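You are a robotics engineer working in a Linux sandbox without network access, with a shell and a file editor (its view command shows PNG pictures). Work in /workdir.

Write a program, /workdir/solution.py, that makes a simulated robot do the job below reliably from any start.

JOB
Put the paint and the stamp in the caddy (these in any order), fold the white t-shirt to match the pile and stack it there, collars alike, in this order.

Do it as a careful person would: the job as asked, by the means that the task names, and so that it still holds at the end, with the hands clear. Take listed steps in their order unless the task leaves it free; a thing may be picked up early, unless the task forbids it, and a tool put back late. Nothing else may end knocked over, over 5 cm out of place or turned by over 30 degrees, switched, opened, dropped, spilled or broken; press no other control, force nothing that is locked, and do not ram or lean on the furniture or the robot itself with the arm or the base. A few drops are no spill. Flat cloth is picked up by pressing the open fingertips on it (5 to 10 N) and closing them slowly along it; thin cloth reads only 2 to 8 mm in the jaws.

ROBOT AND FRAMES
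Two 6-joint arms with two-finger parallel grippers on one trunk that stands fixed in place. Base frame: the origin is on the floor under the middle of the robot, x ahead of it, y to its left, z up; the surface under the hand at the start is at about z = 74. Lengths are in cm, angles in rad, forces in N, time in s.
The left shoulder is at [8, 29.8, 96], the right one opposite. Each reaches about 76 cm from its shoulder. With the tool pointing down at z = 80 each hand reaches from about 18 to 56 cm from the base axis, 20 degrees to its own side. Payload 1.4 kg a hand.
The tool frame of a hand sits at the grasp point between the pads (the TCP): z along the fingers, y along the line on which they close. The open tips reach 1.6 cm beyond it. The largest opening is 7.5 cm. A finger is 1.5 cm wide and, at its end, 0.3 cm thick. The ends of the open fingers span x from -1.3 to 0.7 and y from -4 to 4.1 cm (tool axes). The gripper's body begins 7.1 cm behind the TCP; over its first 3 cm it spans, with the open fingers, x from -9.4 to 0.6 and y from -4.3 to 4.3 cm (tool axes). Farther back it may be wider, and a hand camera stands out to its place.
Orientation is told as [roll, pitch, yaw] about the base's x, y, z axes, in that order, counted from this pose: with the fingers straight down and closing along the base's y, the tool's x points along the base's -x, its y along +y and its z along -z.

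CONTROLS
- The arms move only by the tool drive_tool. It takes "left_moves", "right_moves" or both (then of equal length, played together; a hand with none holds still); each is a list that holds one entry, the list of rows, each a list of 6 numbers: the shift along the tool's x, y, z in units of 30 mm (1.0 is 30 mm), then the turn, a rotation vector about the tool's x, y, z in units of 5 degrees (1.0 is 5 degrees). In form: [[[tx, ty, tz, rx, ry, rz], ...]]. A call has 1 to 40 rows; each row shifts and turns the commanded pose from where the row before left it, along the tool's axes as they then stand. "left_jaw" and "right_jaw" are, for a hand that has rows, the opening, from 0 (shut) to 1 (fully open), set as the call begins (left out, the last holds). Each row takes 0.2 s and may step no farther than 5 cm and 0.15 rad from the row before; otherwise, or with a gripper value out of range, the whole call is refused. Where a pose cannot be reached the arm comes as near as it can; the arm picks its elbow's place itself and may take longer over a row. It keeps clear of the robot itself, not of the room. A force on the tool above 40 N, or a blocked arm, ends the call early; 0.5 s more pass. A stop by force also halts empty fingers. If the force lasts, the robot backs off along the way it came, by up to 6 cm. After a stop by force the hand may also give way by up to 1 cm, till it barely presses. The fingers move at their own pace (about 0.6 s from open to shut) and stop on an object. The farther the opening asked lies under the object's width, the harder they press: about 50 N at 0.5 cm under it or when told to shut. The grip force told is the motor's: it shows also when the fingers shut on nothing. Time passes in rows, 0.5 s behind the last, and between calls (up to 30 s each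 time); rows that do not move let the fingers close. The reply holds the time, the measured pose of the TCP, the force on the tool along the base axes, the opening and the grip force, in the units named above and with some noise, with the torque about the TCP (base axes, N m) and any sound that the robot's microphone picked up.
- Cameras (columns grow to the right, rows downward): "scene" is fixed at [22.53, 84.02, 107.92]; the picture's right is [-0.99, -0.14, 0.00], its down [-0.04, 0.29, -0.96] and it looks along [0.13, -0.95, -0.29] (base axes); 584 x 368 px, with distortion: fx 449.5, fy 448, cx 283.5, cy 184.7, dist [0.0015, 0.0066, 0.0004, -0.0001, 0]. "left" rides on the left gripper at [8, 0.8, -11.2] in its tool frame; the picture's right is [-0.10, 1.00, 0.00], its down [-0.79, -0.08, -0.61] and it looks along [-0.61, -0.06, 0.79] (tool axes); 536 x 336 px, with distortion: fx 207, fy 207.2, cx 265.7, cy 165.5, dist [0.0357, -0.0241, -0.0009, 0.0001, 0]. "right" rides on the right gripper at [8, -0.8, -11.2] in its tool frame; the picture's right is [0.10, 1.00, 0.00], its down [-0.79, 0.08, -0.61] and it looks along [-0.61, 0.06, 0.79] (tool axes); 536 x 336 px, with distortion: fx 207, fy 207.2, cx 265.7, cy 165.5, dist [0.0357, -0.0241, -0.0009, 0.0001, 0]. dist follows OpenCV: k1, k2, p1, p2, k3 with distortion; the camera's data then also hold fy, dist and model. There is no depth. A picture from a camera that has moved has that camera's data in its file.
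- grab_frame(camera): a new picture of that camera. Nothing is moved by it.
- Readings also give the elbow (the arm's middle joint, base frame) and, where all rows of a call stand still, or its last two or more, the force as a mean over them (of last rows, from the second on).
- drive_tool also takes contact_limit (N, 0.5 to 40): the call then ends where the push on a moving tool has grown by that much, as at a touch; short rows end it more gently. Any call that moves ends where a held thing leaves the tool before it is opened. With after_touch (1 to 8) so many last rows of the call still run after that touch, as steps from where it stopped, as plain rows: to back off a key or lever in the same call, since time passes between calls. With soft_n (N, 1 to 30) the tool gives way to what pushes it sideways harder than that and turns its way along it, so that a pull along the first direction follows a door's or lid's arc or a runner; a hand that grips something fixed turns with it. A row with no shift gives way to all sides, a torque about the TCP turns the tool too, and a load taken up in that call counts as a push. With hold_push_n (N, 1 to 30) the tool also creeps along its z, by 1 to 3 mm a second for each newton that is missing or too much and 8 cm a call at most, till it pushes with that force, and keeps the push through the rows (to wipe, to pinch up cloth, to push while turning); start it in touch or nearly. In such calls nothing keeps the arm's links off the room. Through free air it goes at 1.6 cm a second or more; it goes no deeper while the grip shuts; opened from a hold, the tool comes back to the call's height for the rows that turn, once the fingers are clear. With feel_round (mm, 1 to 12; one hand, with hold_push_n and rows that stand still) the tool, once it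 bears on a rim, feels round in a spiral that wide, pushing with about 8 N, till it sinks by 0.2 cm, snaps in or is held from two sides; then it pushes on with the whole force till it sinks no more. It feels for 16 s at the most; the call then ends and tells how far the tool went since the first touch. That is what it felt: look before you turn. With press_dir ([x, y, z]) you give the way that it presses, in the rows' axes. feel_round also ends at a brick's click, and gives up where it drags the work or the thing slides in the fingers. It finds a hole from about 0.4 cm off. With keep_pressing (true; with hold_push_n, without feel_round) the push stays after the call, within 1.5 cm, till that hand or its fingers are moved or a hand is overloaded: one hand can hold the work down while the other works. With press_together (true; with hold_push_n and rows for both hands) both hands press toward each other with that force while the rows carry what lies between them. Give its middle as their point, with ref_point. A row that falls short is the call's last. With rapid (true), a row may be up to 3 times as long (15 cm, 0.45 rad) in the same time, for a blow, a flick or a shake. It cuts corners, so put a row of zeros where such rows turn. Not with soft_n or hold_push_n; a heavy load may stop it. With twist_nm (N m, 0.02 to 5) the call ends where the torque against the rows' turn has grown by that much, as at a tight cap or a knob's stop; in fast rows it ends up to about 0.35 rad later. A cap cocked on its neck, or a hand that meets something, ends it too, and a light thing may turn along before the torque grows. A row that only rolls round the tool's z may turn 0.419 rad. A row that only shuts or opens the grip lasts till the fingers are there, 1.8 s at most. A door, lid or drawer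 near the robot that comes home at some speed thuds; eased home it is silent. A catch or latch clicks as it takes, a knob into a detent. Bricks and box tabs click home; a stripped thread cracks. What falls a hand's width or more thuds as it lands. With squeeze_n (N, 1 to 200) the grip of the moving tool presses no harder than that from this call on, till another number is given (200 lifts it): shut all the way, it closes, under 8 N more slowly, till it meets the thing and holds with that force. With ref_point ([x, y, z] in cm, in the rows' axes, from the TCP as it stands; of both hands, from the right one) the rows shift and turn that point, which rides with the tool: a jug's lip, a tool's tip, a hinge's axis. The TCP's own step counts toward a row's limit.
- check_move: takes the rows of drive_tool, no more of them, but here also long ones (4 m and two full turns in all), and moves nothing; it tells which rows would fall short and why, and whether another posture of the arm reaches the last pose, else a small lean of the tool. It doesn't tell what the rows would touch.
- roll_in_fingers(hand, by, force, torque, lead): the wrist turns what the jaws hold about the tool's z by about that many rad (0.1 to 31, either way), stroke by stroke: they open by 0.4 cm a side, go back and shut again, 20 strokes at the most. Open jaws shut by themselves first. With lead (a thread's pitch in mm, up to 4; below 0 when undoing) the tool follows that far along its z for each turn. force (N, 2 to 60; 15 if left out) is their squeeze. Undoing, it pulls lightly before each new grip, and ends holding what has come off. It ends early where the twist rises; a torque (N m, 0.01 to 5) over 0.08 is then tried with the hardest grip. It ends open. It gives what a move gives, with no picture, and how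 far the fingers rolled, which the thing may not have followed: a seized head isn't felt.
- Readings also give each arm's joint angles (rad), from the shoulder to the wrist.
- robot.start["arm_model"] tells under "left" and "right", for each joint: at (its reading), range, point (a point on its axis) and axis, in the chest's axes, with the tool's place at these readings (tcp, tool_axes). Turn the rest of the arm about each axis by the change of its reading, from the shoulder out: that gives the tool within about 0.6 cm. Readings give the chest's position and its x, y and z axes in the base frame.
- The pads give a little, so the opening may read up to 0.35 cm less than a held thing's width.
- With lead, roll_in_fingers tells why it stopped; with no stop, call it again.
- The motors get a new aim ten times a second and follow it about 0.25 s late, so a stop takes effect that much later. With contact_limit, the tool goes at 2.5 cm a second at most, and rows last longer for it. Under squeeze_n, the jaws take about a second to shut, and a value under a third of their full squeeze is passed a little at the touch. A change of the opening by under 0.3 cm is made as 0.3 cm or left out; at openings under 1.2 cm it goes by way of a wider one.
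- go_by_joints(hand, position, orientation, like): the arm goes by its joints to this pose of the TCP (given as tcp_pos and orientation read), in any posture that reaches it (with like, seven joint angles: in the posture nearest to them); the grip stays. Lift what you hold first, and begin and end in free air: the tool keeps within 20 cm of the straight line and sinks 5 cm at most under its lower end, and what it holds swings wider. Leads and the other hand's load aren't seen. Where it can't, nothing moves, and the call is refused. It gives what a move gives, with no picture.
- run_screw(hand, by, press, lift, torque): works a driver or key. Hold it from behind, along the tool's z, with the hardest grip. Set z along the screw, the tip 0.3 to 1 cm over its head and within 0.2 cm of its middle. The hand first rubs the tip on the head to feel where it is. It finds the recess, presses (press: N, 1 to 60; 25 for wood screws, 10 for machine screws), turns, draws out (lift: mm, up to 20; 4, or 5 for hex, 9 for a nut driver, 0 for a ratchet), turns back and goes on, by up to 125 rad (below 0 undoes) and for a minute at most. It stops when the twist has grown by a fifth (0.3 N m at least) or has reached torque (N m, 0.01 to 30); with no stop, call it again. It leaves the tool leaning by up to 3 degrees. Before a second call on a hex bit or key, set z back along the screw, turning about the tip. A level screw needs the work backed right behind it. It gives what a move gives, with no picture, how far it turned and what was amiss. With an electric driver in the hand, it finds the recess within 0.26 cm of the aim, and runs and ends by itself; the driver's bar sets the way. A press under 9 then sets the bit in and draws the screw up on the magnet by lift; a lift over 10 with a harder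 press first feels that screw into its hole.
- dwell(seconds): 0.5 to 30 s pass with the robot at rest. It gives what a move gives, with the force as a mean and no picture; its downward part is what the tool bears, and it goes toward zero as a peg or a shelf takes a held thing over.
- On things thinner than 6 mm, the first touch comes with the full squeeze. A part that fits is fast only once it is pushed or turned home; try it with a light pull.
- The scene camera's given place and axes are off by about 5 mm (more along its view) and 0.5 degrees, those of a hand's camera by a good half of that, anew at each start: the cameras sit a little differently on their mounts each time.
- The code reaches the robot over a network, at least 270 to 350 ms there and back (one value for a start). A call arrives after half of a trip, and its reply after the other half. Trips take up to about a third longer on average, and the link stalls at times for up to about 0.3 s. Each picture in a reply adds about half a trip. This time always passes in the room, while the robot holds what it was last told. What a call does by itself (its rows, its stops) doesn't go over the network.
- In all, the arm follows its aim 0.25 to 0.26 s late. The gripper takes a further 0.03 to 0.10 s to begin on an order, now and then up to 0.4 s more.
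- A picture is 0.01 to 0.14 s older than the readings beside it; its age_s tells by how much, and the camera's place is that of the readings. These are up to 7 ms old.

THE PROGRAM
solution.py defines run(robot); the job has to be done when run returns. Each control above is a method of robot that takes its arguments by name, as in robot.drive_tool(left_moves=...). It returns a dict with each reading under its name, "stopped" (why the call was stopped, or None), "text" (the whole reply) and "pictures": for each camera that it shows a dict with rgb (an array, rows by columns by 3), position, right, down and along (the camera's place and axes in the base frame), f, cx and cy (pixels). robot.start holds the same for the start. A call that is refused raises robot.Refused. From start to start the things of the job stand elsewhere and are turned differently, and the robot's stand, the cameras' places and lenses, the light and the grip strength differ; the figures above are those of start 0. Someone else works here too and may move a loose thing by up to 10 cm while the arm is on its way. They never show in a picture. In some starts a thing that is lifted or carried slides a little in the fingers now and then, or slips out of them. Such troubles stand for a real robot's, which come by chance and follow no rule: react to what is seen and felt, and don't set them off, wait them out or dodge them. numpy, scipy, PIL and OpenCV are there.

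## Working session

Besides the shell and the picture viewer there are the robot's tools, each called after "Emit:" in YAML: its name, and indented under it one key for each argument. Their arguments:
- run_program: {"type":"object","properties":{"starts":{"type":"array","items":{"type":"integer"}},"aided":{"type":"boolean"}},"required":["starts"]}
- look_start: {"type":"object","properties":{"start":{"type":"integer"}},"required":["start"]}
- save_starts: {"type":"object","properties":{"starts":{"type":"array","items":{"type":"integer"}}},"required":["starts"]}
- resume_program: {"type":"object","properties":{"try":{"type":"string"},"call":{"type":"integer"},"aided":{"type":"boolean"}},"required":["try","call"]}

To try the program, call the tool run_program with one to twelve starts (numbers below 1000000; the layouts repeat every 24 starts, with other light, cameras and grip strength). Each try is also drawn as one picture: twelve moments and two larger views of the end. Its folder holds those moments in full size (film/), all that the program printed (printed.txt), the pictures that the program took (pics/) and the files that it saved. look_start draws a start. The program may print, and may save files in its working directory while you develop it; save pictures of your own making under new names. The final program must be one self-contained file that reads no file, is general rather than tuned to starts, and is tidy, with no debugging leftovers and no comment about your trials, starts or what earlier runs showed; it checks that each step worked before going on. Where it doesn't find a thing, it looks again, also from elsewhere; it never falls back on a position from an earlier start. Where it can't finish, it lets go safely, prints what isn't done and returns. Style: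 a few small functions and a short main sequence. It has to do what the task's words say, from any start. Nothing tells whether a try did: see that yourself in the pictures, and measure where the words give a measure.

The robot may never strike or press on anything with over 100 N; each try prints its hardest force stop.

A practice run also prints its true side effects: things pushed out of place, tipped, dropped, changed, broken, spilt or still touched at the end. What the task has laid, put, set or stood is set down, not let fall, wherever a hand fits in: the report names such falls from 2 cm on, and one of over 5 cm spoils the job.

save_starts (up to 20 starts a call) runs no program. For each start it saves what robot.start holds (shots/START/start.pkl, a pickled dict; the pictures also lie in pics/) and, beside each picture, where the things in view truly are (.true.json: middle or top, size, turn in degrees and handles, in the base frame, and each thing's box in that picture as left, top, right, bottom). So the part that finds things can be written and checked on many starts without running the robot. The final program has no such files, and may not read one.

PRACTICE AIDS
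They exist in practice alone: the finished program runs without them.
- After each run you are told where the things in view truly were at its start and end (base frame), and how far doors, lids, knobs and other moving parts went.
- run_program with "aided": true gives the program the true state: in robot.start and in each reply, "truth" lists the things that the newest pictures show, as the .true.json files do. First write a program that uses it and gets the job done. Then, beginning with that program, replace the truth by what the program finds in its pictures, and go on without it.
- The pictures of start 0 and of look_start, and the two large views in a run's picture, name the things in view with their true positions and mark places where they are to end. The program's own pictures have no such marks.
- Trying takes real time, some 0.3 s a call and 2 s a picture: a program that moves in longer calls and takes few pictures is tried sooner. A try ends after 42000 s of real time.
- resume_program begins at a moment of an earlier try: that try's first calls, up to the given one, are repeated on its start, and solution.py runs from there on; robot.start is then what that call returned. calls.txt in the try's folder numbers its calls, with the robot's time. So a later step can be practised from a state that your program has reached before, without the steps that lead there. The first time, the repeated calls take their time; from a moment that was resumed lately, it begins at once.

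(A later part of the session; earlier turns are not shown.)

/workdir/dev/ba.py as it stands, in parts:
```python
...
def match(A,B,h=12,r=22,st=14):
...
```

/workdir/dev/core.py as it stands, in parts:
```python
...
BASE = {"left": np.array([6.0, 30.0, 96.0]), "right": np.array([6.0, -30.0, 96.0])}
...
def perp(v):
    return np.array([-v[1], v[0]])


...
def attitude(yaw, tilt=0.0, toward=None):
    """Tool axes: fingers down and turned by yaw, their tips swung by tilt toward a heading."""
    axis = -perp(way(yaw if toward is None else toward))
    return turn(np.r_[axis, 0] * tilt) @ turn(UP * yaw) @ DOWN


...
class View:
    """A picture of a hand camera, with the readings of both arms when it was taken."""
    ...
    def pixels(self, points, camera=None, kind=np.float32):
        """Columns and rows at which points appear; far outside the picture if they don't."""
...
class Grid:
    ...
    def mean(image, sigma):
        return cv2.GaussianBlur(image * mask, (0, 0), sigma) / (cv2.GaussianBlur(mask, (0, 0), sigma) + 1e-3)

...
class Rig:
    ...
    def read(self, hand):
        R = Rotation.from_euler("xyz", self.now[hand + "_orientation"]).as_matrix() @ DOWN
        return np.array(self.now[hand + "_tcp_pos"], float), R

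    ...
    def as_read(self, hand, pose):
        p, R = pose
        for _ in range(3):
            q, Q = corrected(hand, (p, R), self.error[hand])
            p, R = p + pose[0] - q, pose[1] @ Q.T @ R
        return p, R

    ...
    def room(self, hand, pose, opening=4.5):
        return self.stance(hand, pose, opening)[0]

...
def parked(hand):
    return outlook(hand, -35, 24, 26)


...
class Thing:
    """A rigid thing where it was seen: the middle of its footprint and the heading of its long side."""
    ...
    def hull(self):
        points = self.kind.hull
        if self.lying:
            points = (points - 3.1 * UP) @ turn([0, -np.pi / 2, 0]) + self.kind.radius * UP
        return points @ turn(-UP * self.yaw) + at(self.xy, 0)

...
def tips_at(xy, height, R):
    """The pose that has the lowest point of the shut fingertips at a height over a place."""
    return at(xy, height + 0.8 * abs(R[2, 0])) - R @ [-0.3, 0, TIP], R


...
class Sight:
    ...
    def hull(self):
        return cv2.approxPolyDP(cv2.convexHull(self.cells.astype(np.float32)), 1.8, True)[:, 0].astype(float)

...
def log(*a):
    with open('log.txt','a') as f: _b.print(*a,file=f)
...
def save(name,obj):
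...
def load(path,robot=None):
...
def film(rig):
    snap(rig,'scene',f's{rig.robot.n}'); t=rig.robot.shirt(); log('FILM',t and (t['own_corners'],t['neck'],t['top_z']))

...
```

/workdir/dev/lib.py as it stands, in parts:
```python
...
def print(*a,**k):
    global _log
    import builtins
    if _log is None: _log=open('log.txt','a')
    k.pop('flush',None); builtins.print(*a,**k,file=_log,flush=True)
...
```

```bash
cd /workdir/dev; cat > t62.py <<'E'
import glob,re,numpy as np,pickle
np.set_printoptions(precision=1,suppress=True,linewidth=200)
def vec(s): return np.array([float(x) for x in s.split()])
def way(a): return np.array([np.cos(a),np.sin(a)])
D=[]
for f in sorted(glob.glob('/workdir/runs/03[6-9]_*/log.txt')):
    L=open(f).read().split('\n'); last=None; cur=None
    for l in L:
        if l.startswith('see_again') and 'TRUE [(' in l:
            T=eval(l.split('TRUE ')[1])
            if len(T)!=2: last=None; cur=None; continue
            T=sorted(T,key=lambda t:-t[0][2]); pose=np.array([[t[0][0],t[0][1],t[1]] for t in T])
            if cur is not None and last is not None: D.append(dict(cur,before=last,after=pose,f=f.split('/')[-2]))
            cur=None; last=pose
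        elif l.startswith('push '):
            m=re.match(r'push (\S+) (\w+) \[(.*?)\] \[(.*?)\] stroke \[(.*?)\]',l)
            if m: cur=dict(score=float(m[1]),hand=m[2],touch=vec(m[3]),z=vec(m[4]),stroke=vec(m[5]),track=[])
        elif cur is not None and l.startswith('#') and 'push_stack' in l:
            m=re.search(r'\| '+cur['hand'][0]+r' \[(.*?)\] F\[(.*?)\]',l)
            if m: cur['track'].append((l.split()[3],vec(m[1]),m[2]))
pickle.dump(D,open('pushes.pkl','wb'))
for d in D:
    if d['score']<0: continue
    b,a=d['before'].mean(0),d['after'].mean(0); yaw=np.radians(b[2])
    k=max(range(4),key=lambda k:d['stroke']@way(yaw+k*np.pi/2)); n=way(yaw+k*np.pi/2); t=np.array([-n[1],n[0]]); F=np.array([n,t])
    tip=d['touch'][:2]+1.6*d['z'][:2]
    rel=(d['after'][0]-d['after'][1])-(d['before'][0]-d['before'][1])
    print(d['f'][1:].replace('_start','/').ljust(7),'side',k,'tip',F@(tip-b[:2]),'stroke',F@d['stroke'],'moved',F@(a[:2]-b[:2]),'turn',a[2]-b[2],'rel',rel)
E
python3 t62.py
```

```text
36/75   side 3 tip [-10.   -3.3] stroke [7.5 2.8] moved [7.2 1. ] turn 6.0 rel [0.1 0.2 0. ]
36/75   side 3 tip [-10.1  -1.5] stroke [7.5 2.7] moved [ 7.1 -0. ] turn -8.0 rel [-0.2 -0.1  0. ]
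36/75   side 3 tip [-8.7 -2.9] stroke [6.9 4. ] moved [8.  1.1] turn -2.5 rel [-0.1 -0.1 -1. ]
36/75   side 3 tip [-10.2  -3.4] stroke [7.5 2.7] moved [6.7 1. ] turn -5.0 rel [-0.1 -0.3 -2. ]
36/75   side 3 tip [-9.5 -2.7] stroke [6.1 1.7] moved [6.1 0.6] turn 1.5 rel [ 0.1  0.2 -1. ]
36/75   side 3 tip [-9.3  4.1] stroke [ 3.3 -2.1] moved [ 3.2 -1.4] turn -3.0 rel [-0.1 -0.1  0. ]
37/102  side 3 tip [-9.2  4.4] stroke [ 7.4 -3. ] moved [ 7.1 -4.1] turn -15.0 rel [-0.1  0.5  0. ]
37/102  side 3 tip [-9.5 -2.7] stroke [ 8.  -0.3] moved [7.5 1.5] turn 16.5 rel [ 0.1 -0.5  1. ]
37/102  side 3 tip [-9.   5.2] stroke [ 7.3 -3.4] moved [ 6.9 -3.1] turn -24.0 rel [-0.1  1.2  0. ]
37/102  side 3 tip [-9.  -2.5] stroke [ 8.  -0.4] moved [7.5 1.7] turn 16.5 rel [-0.1 -1.5 -1. ]
37/102  side 2 tip [-11.8  -4.1] stroke [5.  2.8] moved [5.3 2.2] turn -2.0 rel [-0.1  0.   0. ]
37/102  side 3 tip [-8.5 -6.4] stroke [2.5 1.5] moved [3.3 1.5] turn 2.0 rel [0.1 0.  0. ]
37/107  side 3 tip [-11.1  -6.6] stroke [7.8 1.8] moved [4.7 2.8] turn 16.0 rel [0.  0.8 0. ]
37/107  side 3 tip [-9.6 -3.3] stroke [6.8 4.2] moved [7.5 0.7] turn 0.5 rel [-0.1 -0.1 -1. ]
37/107  side 3 tip [-9.  -2.6] stroke [6.8 4.2] moved [8.3 0.7] turn -2.0 rel [-0.1  0.1  0. ]
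37/107  side 3 tip [-9.5 -3. ] stroke [7.1 3.7] moved [8.  0.9] turn 0.5 rel [-0.  -0.1 -1. ]
37/107  side 0 tip [-12.4  -2.3] stroke [7.8 1.7] moved [7.4 1.4] turn 0.0 rel [ 0.6 -0.   0. ]
37/107  side 0 tip [-12.7   2.2] stroke [4.3 0.4] moved [ 3.2 -0.2] turn -8.0 rel [-0.1 -0.4  0. ]
37/111  side 3 tip [-8.9 -1.6] stroke [8.  0.3] moved [9.1 0.6] turn 4.5 rel [0.1 0.2 1. ]
37/111  side 3 tip [-9.8 -1.2] stroke [ 8.  -0.2] moved [8.2 0.8] turn 6.5 rel [ 0.2  0.1 -1. ]
37/111  side 3 tip [-10.4   0.1] stroke [ 7.9 -1.4] moved [7.4 0.3] turn 3.0 rel [ 0.1 -0.1  0. ]
37/111  side 3 tip [-9.8  5.4] stroke [ 7.3 -3.4] moved [ 6. -4.] turn -14.0 rel [-0.4 -0.3  0. ]
37/111  side 3 tip [-8.9 -2.6] stroke [4.3 0.3] moved [5.  0.6] turn 9.5 rel [ 0.2  0.3 -1. ]
37/114  side 3 tip [-9.2 -3.7] stroke [7.2 2.8] moved [7.5 2.7] turn 0.5 rel [-0.1  0.  -1. ]
37/114  side 1 tip [-11.1   8.1] stroke [ 6.6 -3.4] moved [ 4.1 -3.3] turn -12.0 rel [ 0.8  0.4 -2. ]
37/114  side 0 tip [-14.9   3.4] stroke [ 6.8 -1.3] moved [ 4.6 -1. ] turn -2.0 rel [ 0.2 -0.1  0. ]
37/114  side 1 tip [-11.6   1.7] stroke [ 2.2 -1.2] moved [ 1.2 -0.1] turn -2.0 rel [ 0. -0.  0.]
37/115  side 3 tip [-8.8 -6. ] stroke [7.2 3.5] moved [7.3 2. ] turn 17.5 rel [0.6 0.8 1. ]
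37/115  side 3 tip [-10.8  -0.8] stroke [3.4 1.3] moved [2.8 0. ] turn -4.5 rel [-0.3  0.1 -1. ]
37/115  side 0 tip [-13.1  -0.9] stroke [3.2 1.3] moved [1.9 0.2] turn -2.0 rel [0.2 0.  0. ]
37/116  side 3 tip [-11.3  -2.5] stroke [ 8.  -0.6] moved [5.3 1. ] turn 12.5 rel [-0.2 -0.4 -1. ]
37/116  side 3 tip [-10.    2.8] stroke [ 7.2 -3.6] moved [ 7.6 -1. ] turn -8.0 rel [0.1 0.7 0. ]
37/116  side 3 tip [-10.5  -1.3] stroke [ 3.5 -1.9] moved [2.6 0.3] turn 6.0 rel [-0.1 -0.6  0. ]
37/116  side 2 tip [-11.6  -5.1] stroke [4.6 1.2] moved [4.  0.8] turn 11.0 rel [-0.1 -1.   0. ]
37/167  side 3 tip [-10.7  -4.5] stroke [7.6 2.5] moved [5.9 2. ] turn 11.5 rel [-0.2 -1.1 -1. ]
37/167  side 3 tip [-9.4 -1.8] stroke [7.6 2.4] moved [8.  0.2] turn -5.0 rel [0.1 0.5 0. ]
37/167  side 3 tip [-9.3 -3.8] stroke [7.3 3.2] moved [7.4 1.6] turn 11.0 rel [ 0.  -0.9  0. ]
37/167  side 3 tip [-8.1  0.8] stroke [5.2 2.1] moved [ 6.7 -1.1] turn -18.0 rel [-0.1  1.5  0. ]
37/167  side 0 tip [-12.7  -5.1] stroke [5.4 2.2] moved [4.3 1.8] turn 1.0 rel [ 0.5 -0.   0. ]
38/120  side 3 tip [-9.3 -2.4] stroke [ 8.  -0.9] moved [8.1 0.9] turn 14.0 rel [0.3 0.5 0. ]
38/120  side 3 tip [-9.5  4.4] stroke [ 6.4 -3.8] moved [ 6.5 -1.3] turn -17.0 rel [-0.5 -0.7  0. ]
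38/121  side 3 tip [-9.2 -6.2] stroke [7.9 1. ] moved [6.8 2.3] turn 26.5 rel [1.  0.8 1. ]
38/121  side 3 tip [-9.3  4.3] stroke [ 7.4 -3. ] moved [ 7.6 -2.3] turn -28.0 rel [-1.  -0.6  0. ]
38/121  side 3 tip [-8.7 -5.4] stroke [8.  0.7] moved [7.3 2.1] turn 27.0 rel [1.  0.5 0. ]
38/121  side 3 tip [-9.7  4.7] stroke [ 7.4 -3. ] moved [ 6.3 -3.6] turn -15.5 rel [-0.6 -0.5 -1. ]
38/121  side 3 tip [-9.3  0.4] stroke [ 7.8 -1.6] moved [ 6.9 -0.9] turn -4.0 rel [-0.1 -0.4  0. ]
38/121  side 3 tip [-9.5  0.3] stroke [ 4.8 -1. ] moved [ 4.7 -0.7] turn -3.0 rel [-0.2  0.   0. ]
38/123  side 3 tip [-9.7 -2.6] stroke [7.4 3. ] moved [7.  1.3] turn 0.0 rel [0.1 0.  0. ]
38/123  side 3 tip [-10.2  -2.9] stroke [6.9 4.1] moved [6.1 0.4] turn -2.0 rel [-0.2  0.   0. ]
38/123  side 0 tip [-13.    5.2] stroke [ 7.5 -2.8] moved [ 5.6 -1.5] turn -15.0 rel [0.4 0.1 0. ]
38/123  side 0 tip [-12.1   1.8] stroke [ 5.  -3.1] moved [ 4.5 -0.5] turn 7.0 rel [-0.1 -0.1  0. ]
38/123  side 3 tip [-11.9  -1.7] stroke [ 7.9 -1. ] moved [4.9 1.1] turn 12.0 rel [-0.1  0.   0. ]
38/123  side 3 tip [-10.    2.7] stroke [ 7.7 -2.2] moved [ 7.  -1.2] turn -8.5 rel [ 0.  0. -1.]
38/123  side 3 tip [-9.9  3.5] stroke [ 7.3 -3.4] moved [ 6.9 -2.1] turn 1.5 rel [-0.1  0.   1. ]
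38/123  side 3 tip [-9.7  4.1] stroke [ 5.  -3.1] moved [ 4.1 -1.6] turn -0.5 rel [ 0.  0. -1.]
38/124  side 3 tip [-9.7 -5.2] stroke [7.9 0.9] moved [6.3 2.1] turn 19.5 rel [ 0.6  0.4 -1. ]
38/124  side 3 tip [-9.2  3.1] stroke [ 7.4 -3. ] moved [ 6.6 -2.4] turn -9.0 rel [ 0.2 -1.8  0. ]
38/124  side 3 tip [-9.4 -1.6] stroke [ 7.9 -1. ] moved [5.7 0.6] turn 7.5 rel [ 1.6 -1.6  5. ]
38/124  side 3 tip [-8.5  4.8] stroke [ 1.  -0.3] moved [ 0.8 -0.1] turn -2.5 rel [-0.3  0.   1. ]
38/124  side 3 tip [-7.1  7.2] stroke [ 2.3 -1.1] moved [ 2.  -0.8] turn -8.0 rel [-0.5 -0.8 -4. ]
38/129  side 3 tip [-11.1 -10.7] stroke [6.8 4.3] moved [3.1 1.1] turn 22.0 rel [-0.1  0.4  0. ]
38/129  side 3 tip [-11.4  -6. ] stroke [7.1 3.7] moved [4.9 1.2] turn 11.5 rel [-0.1 -1.2 -1. ]
38/129  side 3 tip [-11.5  -2.4] stroke [7.5 2.9] moved [ 5.6 -0.1] turn -7.0 rel [-0.2  0.6  0. ]
38/129  side 3 tip [-11.6  -5.9] stroke [7.3 3.3] moved [4.8 1.4] turn 10.5 rel [ 0.2 -0.6 -1. ]
38/129  side 3 tip [-12.7  -3.4] stroke [7.7 2. ] moved [4.7 0.5] turn 2.5 rel [ 0.   0.2 -1. ]
38/129  side 3 tip [-11.5  -2.5] stroke [7.6 2.5] moved [4.8 0.9] turn -7.0 rel [ 0.  -0.3  0. ]
38/129  side 0 tip [-13.9   6.2] stroke [ 5.1 -1.6] moved [ 3.  -0.8] turn 0.5 rel [ 0.8 -0.2 -1. ]
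38/133  side 3 tip [-10.4  -5.3] stroke [7.8 1.5] moved [5.9 1.6] turn 18.5 rel [-0.2  0.1 -1. ]
38/133  side 3 tip [-11.4   1.5] stroke [ 7.9 -1. ] moved [ 6.2 -1.3] turn -13.0 rel [0.1 0.3 0. ]
38/133  side 3 tip [-10.3  -3. ] stroke [7.9 0.9] moved [7.2 1.1] turn 8.0 rel [-0.1  0.1  0. ]
38/133  side 3 tip [-11.1  -0.9] stroke [ 8.  -0.2] moved [6.9 0.2] turn -0.5 rel [ 0. -0. -1.]
38/133  side 3 tip [-10.8  -2.4] stroke [ 8.  -0.6] moved [6.1 1.1] turn 10.5 rel [-0.3 -1.  -1. ]
38/133  side 3 tip [-11.8   3.6] stroke [ 4.9 -1.4] moved [ 2.9 -0.7] turn -13.5 rel [0.2 1.2 1. ]
38/133  side 3 tip [-10.1  -0.5] stroke [ 2.3 -1. ] moved [2.2 0.1] turn -1.0 rel [-0.  -0.1  0. ]
39/146  side 3 tip [-10.6   1.2] stroke [ 7.6 -2.6] moved [ 7.1 -0.2] turn -2.0 rel [-0.1  0.   0. ]
39/146  side 3 tip [-10.3   2. ] stroke [ 7.3 -3.3] moved [ 7.2 -0.4] turn -3.5 rel [-0.1 -0.3 -1. ]
39/146  side 3 tip [-10.    2.1] stroke [ 7.1 -3.8] moved [ 7.  -0.5] turn -4.0 rel [-0.1 -0.3  0. ]
39/146  side 3 tip [-9.6  1.1] stroke [ 6.2 -3.1] moved [ 6.1 -1.3] turn 2.0 rel [0.  0.2 0. ]
39/146  side 3 tip [-9.7 -2.1] stroke [ 0.8 -0.4] moved [0.9 0. ] turn 2.0 rel [0.1 0.1 0. ]
39/146  side 1 tip [-8.7 10.4] stroke [ 0.7 -0.3] moved [ 0.5 -0.6] turn 0.0 rel [0.1 0.2 0. ]
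39/146  side 3 tip [-11.3   5.2] stroke [ 0.7 -0.4] moved [0. 0.] turn 0.0 rel [0. 0. 0.]
39/147  side 3 tip [-10.4   0.9] stroke [8. 0.] moved [ 7.1 -0.9] turn -10.0 rel [0.1 0.1 0. ]
39/147  side 3 tip [-10.1  -2.3] stroke [7.8 1.8] moved [7.5 1.1] turn 6.0 rel [0.2 0.2 0. ]
39/147  side 3 tip [-10.4   0.2] stroke [8.  0.5] moved [ 7.2 -0.4] turn -8.0 rel [-0.3 -0.2  0. ]
39/147  side 3 tip [-10.5  -0.5] stroke [8.  0.2] moved [7.1 0.2] turn -1.0 rel [-0.1 -0.1  0. ]
39/147  side 3 tip [-10.2   0.4] stroke [ 8.  -0.7] moved [ 6.8 -0.3] turn -1.0 rel [0.1 0.1 0. ]
39/147  side 2 tip [-12.4  -3.3] stroke [4.2 1.5] moved [2.6 0.7] turn 1.5 rel [ 0.  -0.1 -1. ]
39/147  side 2 tip [-12.6  -2.2] stroke [4.7 1.7] moved [3.5 0.7] turn -1.5 rel [-0.1 -0.1  1. ]
39/149  side 3 tip [-9.5  4.9] stroke [ 7.1 -3.7] moved [ 6.3 -2.8] turn -24.5 rel [0.2 0.  1. ]
39/149  side 3 tip [-9.7  3.8] stroke [ 7.6 -2.6] moved [ 7.1 -2.5] turn -15.0 rel [-0.2  0.4  0. ]
39/149  side 3 tip [-9.7  3.6] stroke [ 7.9 -1. ] moved [ 6.3 -2.1] turn -25.0 rel [-0.8  0.1  0. ]
39/149  side 3 tip [-8.4 -4.8] stroke [7.5 2.7] moved [8.2 2.3] turn 16.0 rel [0.7 0.1 0. ]
39/149  side 3 tip [-9.5  0.3] stroke [ 7.9 -1.4] moved [ 8.1 -0.4] turn -0.5 rel [ 0.   0.1 -1. ]
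39/149  side 3 tip [-10.    3.4] stroke [ 5.3 -1.9] moved [ 4.4 -1.2] turn -8.0 rel [-0.5 -0.2  0. ]
39/149  side 3 tip [-9.1  3.3] stroke [ 7.5 -2.7] moved [ 7.4 -2.6] turn -7.0 rel [-0.4 -0.1  0. ]
39/149  side 2 tip [-9.8 -0.7] stroke [7.8 1.7] moved [8.6 1.4] turn 1.0 rel [ 0.2 -0.1  0. ]
39/149  side 2 tip [-10.4   3.3] stroke [4.2 0.3] moved [ 4.3 -0.4] turn -5.5 rel [0.1 0.2 1. ]
39/151  side 3 tip [-9.5 -2.3] stroke [7.9 1.4] moved [7.7 1.6] turn 2.0 rel [-0.2 -0.1  0. ]
39/151  side 3 tip [-9.8  0.6] stroke [ 6.8 -0.3] moved [ 5.9 -0.5] turn -4.0 rel [0.3 0.3 0. ]
39/151  side 3 tip [-9.4  5. ] stroke [ 7.  -3.9] moved [ 6.3 -3. ] turn -15.0 rel [-0.2 -0.3  0. ]
39/151  side 2 tip [-10.6  -2.8] stroke [4.  0.5] moved [4.7 1.5] turn 6.0 rel [0.2 0.3 0. ]
39/151  side 1 tip [-10.3   6.5] stroke [ 0.9 -0.5] moved [ 0.2 -0.1] turn -1.0 rel [ 0.  -0.1  0. ]
39/152  side 3 tip [-9.7 -6. ] stroke [7.5 2.9] moved [6.6 3.5] turn 8.0 rel [0.1 0.2 0. ]
39/152  side 3 tip [-9.9 -2. ] stroke [7.8 2. ] moved [7.9 0.2] turn -4.0 rel [ 0. -0.  0.]
39/152  side 3 tip [-8.9 -5.6] stroke [7.2 3.5] moved [7.9 3.8] turn 3.5 rel [-0.1  0.1 -1. ]
39/152  side 3 tip [-9.8 -5.2] stroke [7.5 2.8] moved [7.  2.8] turn 5.5 rel [ 0.  -0.6  1. ]
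39/153  side 3 tip [-8.8 -7.4] stroke [7.1 3.7] moved [6.1 2.6] turn 25.5 rel [ 0.  -1.5  1. ]
39/153  side 3 tip [-9.8  1. ] stroke [8.  0.2] moved [ 7.8 -1.7] turn -19.5 rel [-0.1  1.4 -1. ]
39/153  side 3 tip [-10.1  -6.5] stroke [7.2 3.6] moved [5.6 2. ] turn 18.0 rel [ 0.  -1.5  0. ]
39/153  side 3 tip [-9.2 -1.2] stroke [7.8 1.7] moved [ 8.4 -0.1] turn -6.5 rel [-0.2  0.3 -1. ]
39/153  side 0 tip [-13.3   5.9] stroke [ 2.9 -1.6] moved [ 1.1 -0.7] turn -1.5 rel [ 0.3 -0.1 -1. ]
39/155  side 3 tip [-10.2  -7.6] stroke [7.5 2.9] moved [5.  1.9] turn 22.0 rel [ 0.  -1.1  0. ]
39/155  side 3 tip [-10.   -1.2] stroke [8.  0.1] moved [7.7 0.1] turn -3.5 rel [-0.1 -0.2 -1. ]
39/155  side 3 tip [-9.8 -2.2] stroke [8.  0.5] moved [7.9 0.5] turn 2.0 rel [0.1 0.1 0. ]
39/155  side 3 tip [-9.3 -0.9] stroke [ 8.  -0.2] moved [ 8.4 -0.2] turn -4.5 rel [-0.2 -0.1 -1. ]
39/156  side 2 tip [ 2.9 13.7] stroke [ 3.9 -3.8] moved [ 0.5 -1.5] turn -9.5 rel [ 0.  -0.3 -1. ]
39/156  side 3 tip [ -3.1 -16.7] stroke [5.5 2.9] moved [0. 0.] turn 0.0 rel [0. 0. 0.]
39/156  side 3 tip [ -1.6 -16.9] stroke [2.3 1.8] moved [0. 0.] turn 0.0 rel [0. 0. 0.]
39/156  side 3 tip [-8.2 -9.5] stroke [5.8 2.8] moved [6.2 3.6] turn 1.5 rel [ 0.   0.1 -1. ]
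39/156  side 2 tip [ 0.3 11.9] stroke [ 6.2 -5.1] moved [ 2.  -3.2] turn -20.0 rel [0.2 0.3 0. ]
39/156  side 1 tip [-12.9   2.7] stroke [0.6 0.6] moved [0.1 0.1] turn -0.5 rel [-0.1  0.  -1. ]
39/156  side 1 tip [-10.4  -4.4] stroke [0.8 0.8] moved [0.4 0.1] turn 0.5 rel [-0.   0.3  1. ]
39/156  side 3 tip [-6.7 -3.2] stroke [ 7.1 -3.6] moved [ 5.1 -1.1] turn 9.5 rel [-2.4 -1.8  7. ]
39/156  side 2 tip [-0.8 -6.9] stroke [7.2 3.4] moved [2.3 2. ] turn 7.5 rel [-0.5 -0.1  5. ]
39/156  side 1 tip [-14.3   5.8] stroke [ 5.  -1.3] moved [ 3.  -0.8] turn 1.5 rel [1.  3.4 3. ]
39/156  side 1 tip [-11.5   3.6] stroke [7.2 3.4] moved [ 6.5 -0.1] turn -17.0 rel [-0.1  0.4  0. ]
39/157  side 3 tip [-10.7  -2.5] stroke [ 7.9 -1.1] moved [6. 1.] turn 13.0 rel [-0.2 -1.2  0. ]
39/157  side 3 tip [-10.6   2.7] stroke [ 7.6 -2.6] moved [ 6.9 -1.6] turn -15.0 rel [0.2 1.4 0. ]
39/157  side 3 tip [-10.9  -1.1] stroke [ 7.8 -1.8] moved [6.3 0.5] turn 8.0 rel [-0.1 -0.7  0. ]
39/157  side 3 tip [-10.8   1.9] stroke [ 7.5 -2.7] moved [ 7.4 -0.8] turn -10.0 rel [0.1 0.7 0. ]
39/157  side 3 tip [-9.7 -0.2] stroke [ 7.  -3.9] moved [6.6 0.3] turn 7.0 rel [-0.1 -0.5  0. ]
39/157  side 2 tip [-10.4  -5.8] stroke [7.1 3.6] moved [8.  3.5] turn 5.5 rel [-0.2 -0.6 -1. ]
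39/162  side 0 tip [-14.8   4.2] stroke [ 3.3 -1.4] moved [ 0.5 -0.2] turn -0.5 rel [ 0.2 -0.3 -1. ]
39/162  side 0 tip [-14.2   1.3] stroke [ 2.7 -1.4] moved [0.6 0. ] turn 0.0 rel [ 0.1 -0.   0. ]
39/162  side 0 tip [-13.1  -0.3] stroke [ 1.5 -0.8] moved [0.5 0. ] turn 1.0 rel [0.  0.1 0. ]
39/162  side 0 tip [-14.   -0.2] stroke [ 1.7 -0.9] moved [0. 0.] turn 0.0 rel [0. 0. 0.]
39/162  side 0 tip [-13.6   1. ] stroke [ 1.9 -1. ] moved [0.6 0. ] turn 0.0 rel [0. 0. 0.]
39/162  side 0 tip [-13.6   0.6] stroke [ 1.4 -0.8] moved [0.2 0. ] turn 0.0 rel [ 0.1 -0.1  0. ]
39/162  side 0 tip [-13.3   1.3] stroke [ 1.5 -0.9] moved [ 0.5 -0. ] turn 0.0 rel [0. 0. 0.]
39/162  side 0 tip [-14.6  -0.6] stroke [ 1.1 -0.6] moved [0. 0.] turn 0.0 rel [0. 0. 0.]
39/162  side 0 tip [-13.4   0.3] stroke [ 0.7 -0.4] moved [0. 0.] turn 0.0 rel [0. 0. 0.]
39/162  side 0 tip [-13.6   0.7] stroke [ 0.9 -0.5] moved [0. 0.] turn 0.0 rel [0. 0. 0.]
39/162  side 0 tip [-13.9  -0.1] stroke [ 0.8 -0.4] moved [0. 0.] turn 0.0 rel [0. 0. 0.]
39/165  side 0 tip [-14.5   2.3] stroke [ 7.3 -3.3] moved [ 4.7 -0.2] turn -1.0 rel [ 0.2 -0.2  0. ]
39/165  side 0 tip [-14.1   1.1] stroke [ 4.8 -2.2] moved [2.6 0. ] turn 0.0 rel [0. 0. 0.]
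39/165  side 0 tip [-13.5   0.7] stroke [ 5.4 -3. ] moved [3.6 0.2] turn 2.0 rel [-0.  -0.4  0. ]
39/165  side 0 tip [-14.7   0.2] stroke [ 2.3 -1.3] moved [0. 0.] turn 0.0 rel [0. 0. 0.]
39/165  side 0 tip [-12.8   2.3] stroke [ 6.3 -4.9] moved [5.1 0. ] turn 2.0 rel [-0.1  0.   0. ]
39/166  side 0 tip [-12.5   7.9] stroke [ 6.3 -5. ] moved [ 4.7 -2.5] turn -10.5 rel [ 0.8  0.4 -1. ]
39/166  side 0 tip [-12.7   5.2] stroke [ 6.9 -4.1] moved [ 6.2 -1.8] turn 6.5 rel [-0.5 -0.2  1. ]
39/166  side 0 tip [-13.8   4.5] stroke [ 2.  -0.9] moved [ 0.1 -0. ] turn -0.5 rel [ 0.1 -0.1 -1. ]
39/166  side 0 tip [-13.1   7.2] stroke [ 6.  -3.8] moved [ 4.4 -2.4] turn 0.0 rel [ 0.  -0.1  0. ]
39/166  side 0 tip [-13.6   3.7] stroke [ 1.  -0.7] moved [0. 0.] turn 0.0 rel [0. 0. 0.]
39/166  side 0 tip [-12.8   5.1] stroke [ 3.5 -2.7] moved [ 2.7 -0.8] turn 3.0 rel [-0.3 -0.1  0. ]
39/166  side 3 tip [ -6.5 -11.1] stroke [7.  3.8] moved [3.3 5.3] turn 15.0 rel [ 0.3 -0.4  0. ]
```

```bash
cd /workdir/runs; ls 039_start151/film | tail -4; python3 - <<'E'
from PIL import Image
ims=[Image.open(f'/workdir/runs/039_start{s}/film.png') for s in (151,147,149)]
print(ims[0].size)
W,H=ims[0].size
out=Image.new('RGB',(W,3*int(H*0.42)))
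for i,im in enumerate(ims): out.paste(im.crop((0,H-int(H*0.42),W,H)),(0,i*int(H*0.42)))
out.save('/workdir/dev/v.png')
E
```

```text
08_625s.png
09_777s.png
10_856s.png
11_970s.png
(1280, 1000)
```

View /workdir/dev/v.png

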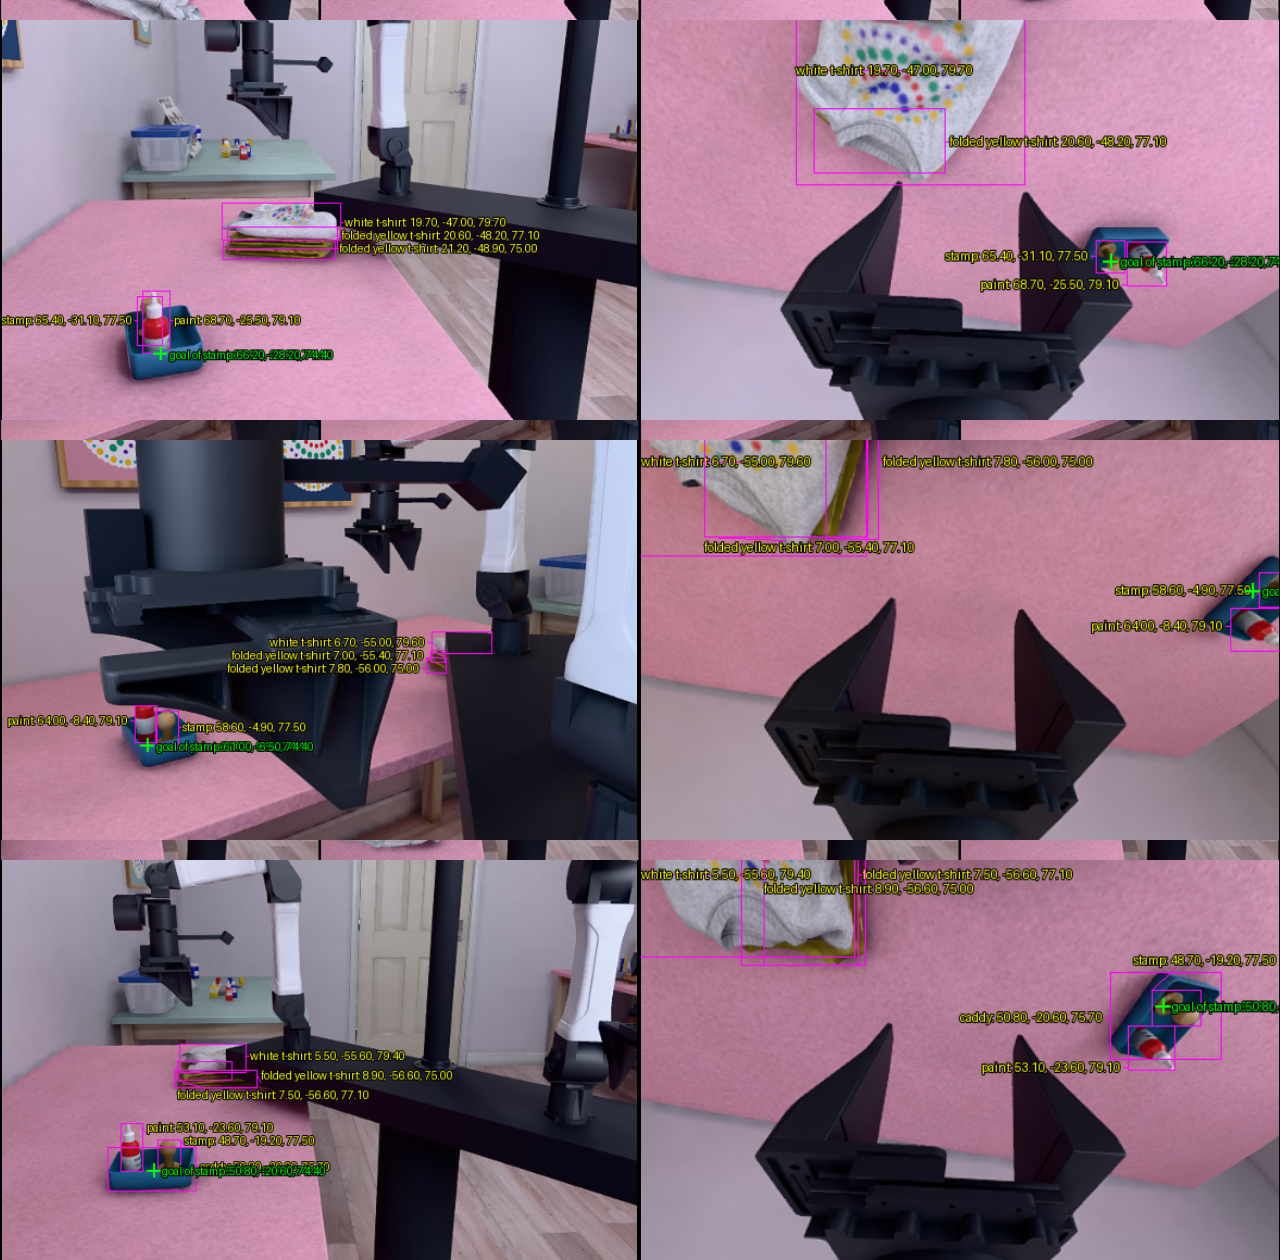

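```bash
cd /workdir/runs; for s in 151 147 149; do grep -n -E "see_again" 039_start$s/log.txt | tail -1 | cut -c1-60; n=$(grep -n "see_again" 039_start$s/log.txt | tail -1 | cut -d: -f1); sed -n "$((n-3)),$((n-1))p" 039_start$s/log.txt | cut -c1-100;  ls 039_start$s/pics | grep png | tail -22 | tr '\n' ' '; echo; done; head -3 039_start151/calls.txt; grep -c grab 039_start151/calls.txt; ls 039_start151/pics | grep -c png
```

```text
382:see_again (array([ 19.76, -47.47]), 297, np.float64(0.75
#415 t=902.4 w=6692 turn_pile/push_home/push_stack/move/play | r [  7.15 -49.32  86.82] F[0.8, -0.4,
#416 t=904.5 w=6713 push_home/see_again/look_at/travel/play | l [ 25.6   43.79 100.01] F[-1.4, 0.6, 
#418 t=907.7 w=6749 push_home/see_again/look_at/travel/play | l [ 25.62  43.76 100.01] F[-0.8, 0.0, 
435_right.png 437_right.png 444_right.png 446_right.png 452_right.png 454_right.png 460_right.png 462_right.png 469_right.png 471_right.png 473_right.png 475_right.png 477_right.png 479_right.png 481_right.png 483_right.png 493_right.png 495_right.png 497_right.png 499_right.png 501_right.png 503_right.png 
438:see_again (array([  6.65, -55.98]), 470, np.float64(0.37
#473 t=1062.1 w=6347 turn_pile/push_home/push_stack/move/play | r [ 14.71 -67.03  86.51] F[-0.6, 1.2
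#474 t=1064.5 w=6375 push_home/see_again/look_at/travel/play | l [25.58 43.68 99.87] F[0.2, 1.3, 0.4
#476 t=1067.7 w=6413 push_home/see_again/look_at/travel/play | l [25.56 43.69 99.89] F[0.0, -0.3, -0
495_right.png 497_right.png 503_right.png 505_right.png 512_right.png 514_right.png 521_right.png 524_right.png 530_right.png 532_right.png 534_right.png 536_right.png 538_right.png 540_right.png 542_right.png 544_right.png 555_right.png 557_right.png 559_right.png 561_right.png 563_right.png 565_right.png 
577:see_again (array([  5.84, -56.58]), 331, np.float64(0.54
#604 t=1342.3 w=8053 turn_pile/push_home/push_stack/move/play | r [ 16.63 -66.36  86.17] F[2.2, -3.7
#605 t=1345.9 w=8056 push_home/see_again/look_at/travel/play | l [25.69 43.74 99.89] F[0.5, 0.4, 0.1
#607 t=1349.0 w=8060 push_home/see_again/look_at/travel/play | l [25.66 43.79 99.89] F[0.1, 0.7, -0.
625_right.png 627_right.png 634_right.png 636_right.png 644_right.png 646_right.png 653_right.png 655_right.png 662_right.png 664_right.png 666_right.png 668_right.png 670_right.png 672_right.png 674_right.png 676_right.png 686_right.png 688_right.png 690_right.png 692_right.png 694_right.png 696_right.png 
1 3.5 s drive_tool
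2 5.2 s drive_tool
3 5.5 s grab_frame
127
130
```

```bash
cd /workdir/runs; python3 - <<'E'
from PIL import Image
import glob,re
out=Image.new('RGB',(536*3,336*2))
for i,(s,calls) in enumerate(((151,(417,419)),(147,(475,477)),(149,(606,608)))):
    C=[int(l.split()[0]) for l in open(f'039_start{s}/calls.txt') if 'grab' in l]
    P=sorted(glob.glob(f'039_start{s}/pics/*.png'),key=lambda f:int(f.split('/')[-1].split('_')[0]))[3:]
    for j,c in enumerate(calls):
        f=P[C.index(c)]; print(f); out.paste(Image.open(f),(536*i,336*j))
out.save('/workdir/dev/v.png')
E
```

```text
039_start151/pics/469_right.png
039_start151/pics/471_right.png
039_start147/pics/530_right.png
039_start147/pics/532_right.png
039_start149/pics/662_right.png
039_start149/pics/664_right.png
```

View /workdir/dev/v.png

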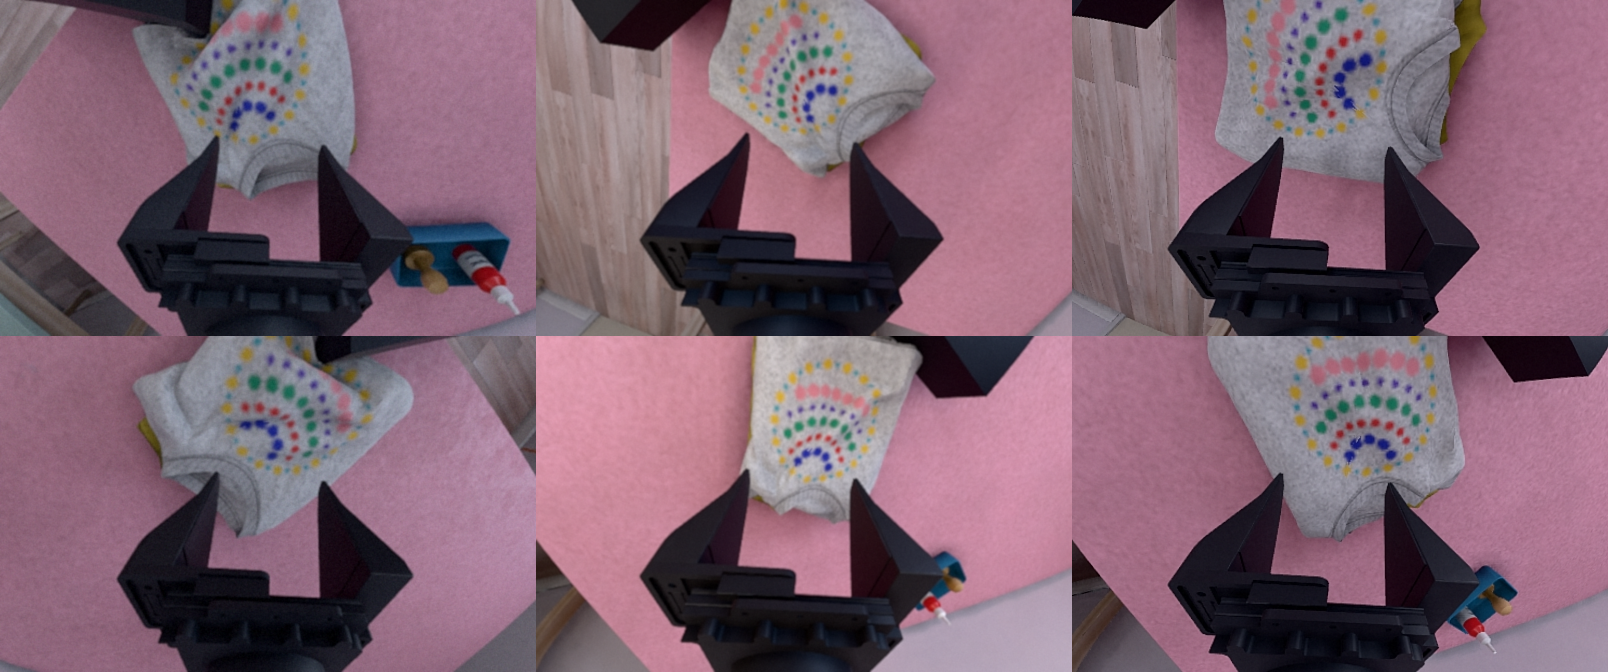

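```bash
cd /workdir/dev; cat > pv.py <<'E'
"""views of see_again calls in old runs"""
import core as S, numpy as np, glob, re, json, os
from PIL import Image
from scipy.spatial.transform import Rotation
os.makedirs('/tmp/dry_start0',exist_ok=True); os.chdir('/tmp/dry_start0')
def looks(d,only_after_packet=True):
    ks=sorted(glob.glob(d+'/k*.pkl'),key=lambda f:int(f.split('/k')[-1][:-4]))
    if not ks: return
    rig,vs,_=S.load(ks[-1]); n0=int(ks[-1].split('/k')[-1][:-4]); mount={v.hand:v.mount for v in vs}
    ref={'right':mount.get('right')}
    if ref['right'] is None:
        for f in glob.glob(d+'/[oh]*.pkl'):
            m={v.hand:v.mount for v in S.load(f)[1]}
            if 'right' in m: ref['right']=m['right']; break
    C=[int(l.split()[0]) for l in open(d+'/calls.txt') if 'grab' in l]
    P=sorted(glob.glob(d+'/pics/*.png'),key=lambda f:int(f.split('/')[-1].split('_')[0]))[3:]
    calls=[]; rig.now=dict(rig.now)
    for l in open(d+'/log.txt'):
        m=re.match(r'#(\d+) ',l)
        if m:
            n=int(m[1])
            if 'look_at' in l and n+1 in C: calls.append(n+1)
            elif 'look_at' not in l and 'look' not in l.split()[3]: calls=[]
        elif l.startswith('see_again'):
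            T=eval(l.split('TRUE ')[1])
            if n>n0 and calls and len(T)==2:
                views=[]
                for c in calls:
                    f=P[C.index(c)]
                    if 'right' not in f: continue
                    pic=json.load(open(f[:-3]+'json')); pic['rgb']=np.array(Image.open(f).convert('RGB'))
                    for k in('position','right','down','along'): pic[k]=np.array(pic[k])
                    A=np.column_stack([pic[k] for k in('right','down','along')]); R=Rotation.from_matrix(A@ref['right'][1].T).as_matrix(); p=pic['position']-R@ref['right'][0]
                    for h,(q,Q) in(('right',(p,R)),('left',rig.as_read('left',S.parked('left')))):
                        rig.now[h+'_tcp_pos']=q; rig.now[h+'_orientation']=Rotation.from_matrix(Q@S.DOWN).as_euler('xyz'); rig.now[h+'_opening']=7.5
                    views.append(S.View(rig,'right',pic))
                T=sorted(T,key=lambda t:-t[0][2]); m=re.search(r'array\(\[(.*?)\]\), (-?\d+)',l)
                if views: yield rig,views,np.array([[t[0][0],t[0][1],t[1]] for t in T]),m and np.array([*map(float,m[1].split(',')),float(m[2])]),calls[0]
            calls=[]
E
cat > t63.py <<'E'
from pv import *
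import cv2
ims=[]
for s in(151,147,149):
    L=list(looks(f'/workdir/runs/039_start{s}')); rig,views,T,est,n=L[-1]
    col=[]
    for v in views[:2]:
        im=np.array(v.lens['rgb'])[...,::-1].copy(); im=np.clip(255*(im/255.)**0.5,0,255).astype('u1')
        for z,c in((79.7,(0,255,0)),(85.7,(255,255,0))):
            pts=np.vstack([np.linspace([16,-30,z],[16,-43.5,z],20),np.linspace([16,-43.5,z],[-4,-43.5,z],21)])
            for u,w in zip(*v.pixels(pts)): cv2.circle(im,(int(u),int(w)),1,c,-1)
        for t in T:
            th=S.Thing(S.PILE,[t[0],t[1],np.radians(t[2])])
            for u,w in zip(*v.pixels(th.hull())): cv2.circle(im,(int(u),int(w)),1,(0,0,255),-1)
        col.append(im)
    ims.append(np.vstack(col))
cv2.imwrite('/workdir/dev/v.png',np.hstack(ims))
E
python3 t63.py
```

```text
(no output)
```

View /workdir/dev/v.png

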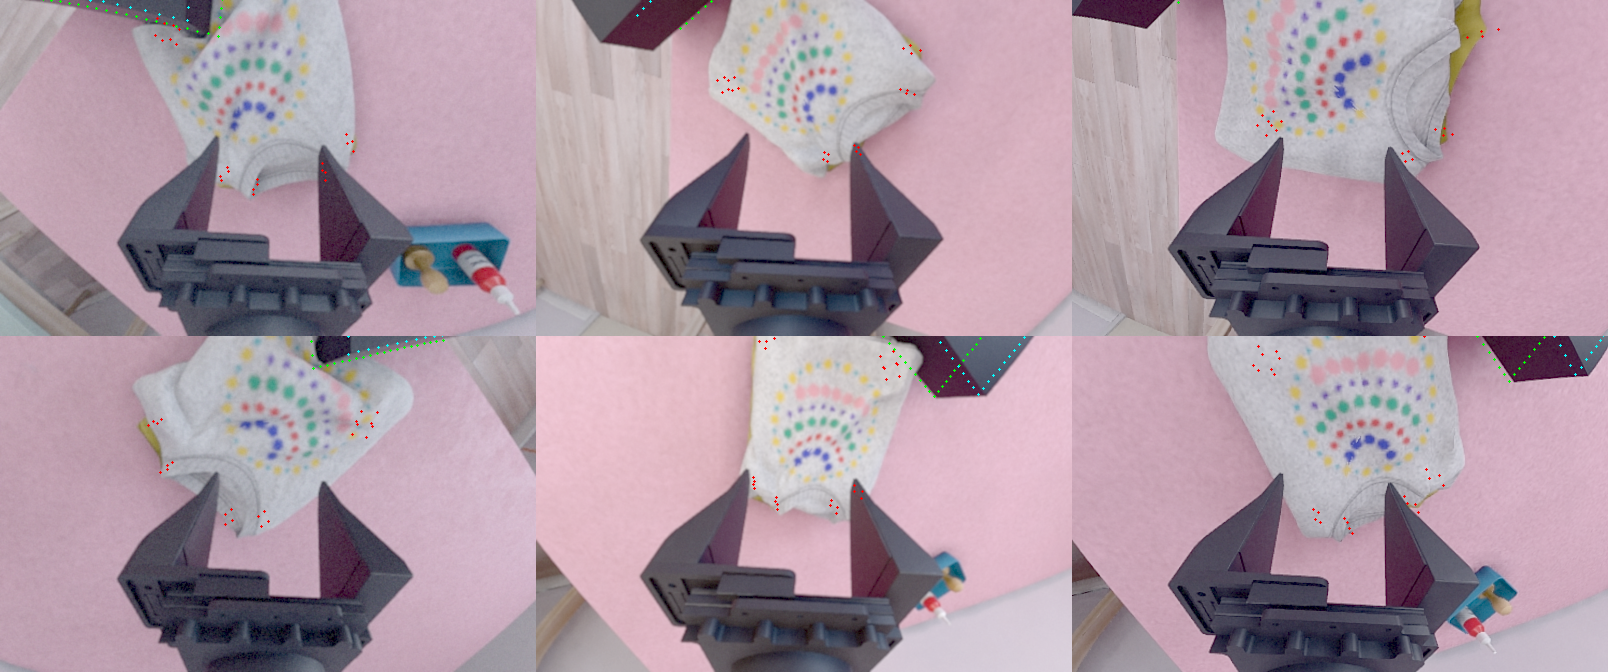

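```bash
cd /workdir/dev; cat > t64.py <<'E'
from pv import *
import pickle
from itertools import product
rig,_,_=S.load('/workdir/runs/039_start146/k622.pkl'); rig.obstacles={}
for az in (0,):
  for phi in np.radians(np.arange(-180,181,30)):
    ok=[]
    for r in np.arange(16,75,1.):
        touch=S.BASE['right'][:2]+r*S.way(az); a=az+phi
        best=max(min(rig.room('right',S.tips_at(touch+d*S.way(a),0.8,S.attitude(a+np.pi+ask,lean+0.3*abs(np.sin(ask)),a)),0.) for d in(-4.2,2)) for ask in np.linspace(-1.6,1.6,9) for lean in(0.3,0.15,0))
        if best>0.02: ok.append(r)
    print(round(np.degrees(phi)),ok[0],ok[-1],len(ok)==ok[-1]-ok[0]+1)
D=pickle.load(open('/workdir/dev/pushes.pkl','rb')); X=[];Y=[]
for d in D:
    if d['score']<0 or '156' in d['f']: continue
    b,a=d['before'].mean(0),d['after'].mean(0); yaw=np.radians(b[2])
    k=max(range(4),key=lambda k:d['stroke']@S.way(yaw+k*np.pi/2)); n=S.way(yaw+k*np.pi/2); F=np.array([n,S.perp(n)])
    tip=F@(d['touch'][:2]+1.6*d['z'][:2]-b[:2]); st=F@d['stroke']; mv=F@(a[:2]-b[:2])
    X.append([k,*tip,*st,*mv,np.radians(a[2]-b[2])])
X=np.array(X)
for k in range(4):
    x=X[X[:,0]==k]; print(k,len(x),'end of tip vs moved: depth',np.round(np.percentile(x[:,5]-(x[:,1]+x[:,3]),[10,50,90]),1))
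x=X[(X[:,5]>2)&(abs(X[:,4]/X[:,3])<0.32)]; print(len(x))
A=np.column_stack([x[:,2]*x[:,5],x[:,4]*x[:,5]/x[:,3],x[:,5]])
for name,y in(('turn',x[:,7]),('lat',x[:,6])):
    c=np.linalg.lstsq(A,y,rcond=None)[0]; print(name,np.round(c*100,2),np.std(y-A@c))
E
python3 t64.py
```

```text
-180 16.0 44.0 True
-150 16.0 45.0 True
-120 16.0 48.0 True
-90 16.0 53.0 True
-60 21.0 57.0 True
-30 24.0 62.0 True
0 28.0 66.0 True
30 24.0 62.0 True
60 21.0 57.0 True
90 16.0 53.0 True
120 16.0 48.0 True
150 16.0 45.0 True
180 16.0 44.0 True
0 31 end of tip vs moved: depth [11.5 11.9 12.7]
1 4 end of tip vs moved: depth [ 8.5  9.1 10.3]
2 8 end of tip vs moved: depth [10.6 11.1 11.6]
3 101 end of tip vs moved: depth [ 8.1  9.4 10.1]
51
turn [-1.4  -7.84 -1.  ] 0.07507653770740542
lat [-6.96 -6.88 -2.96] 0.4514297191740217
```

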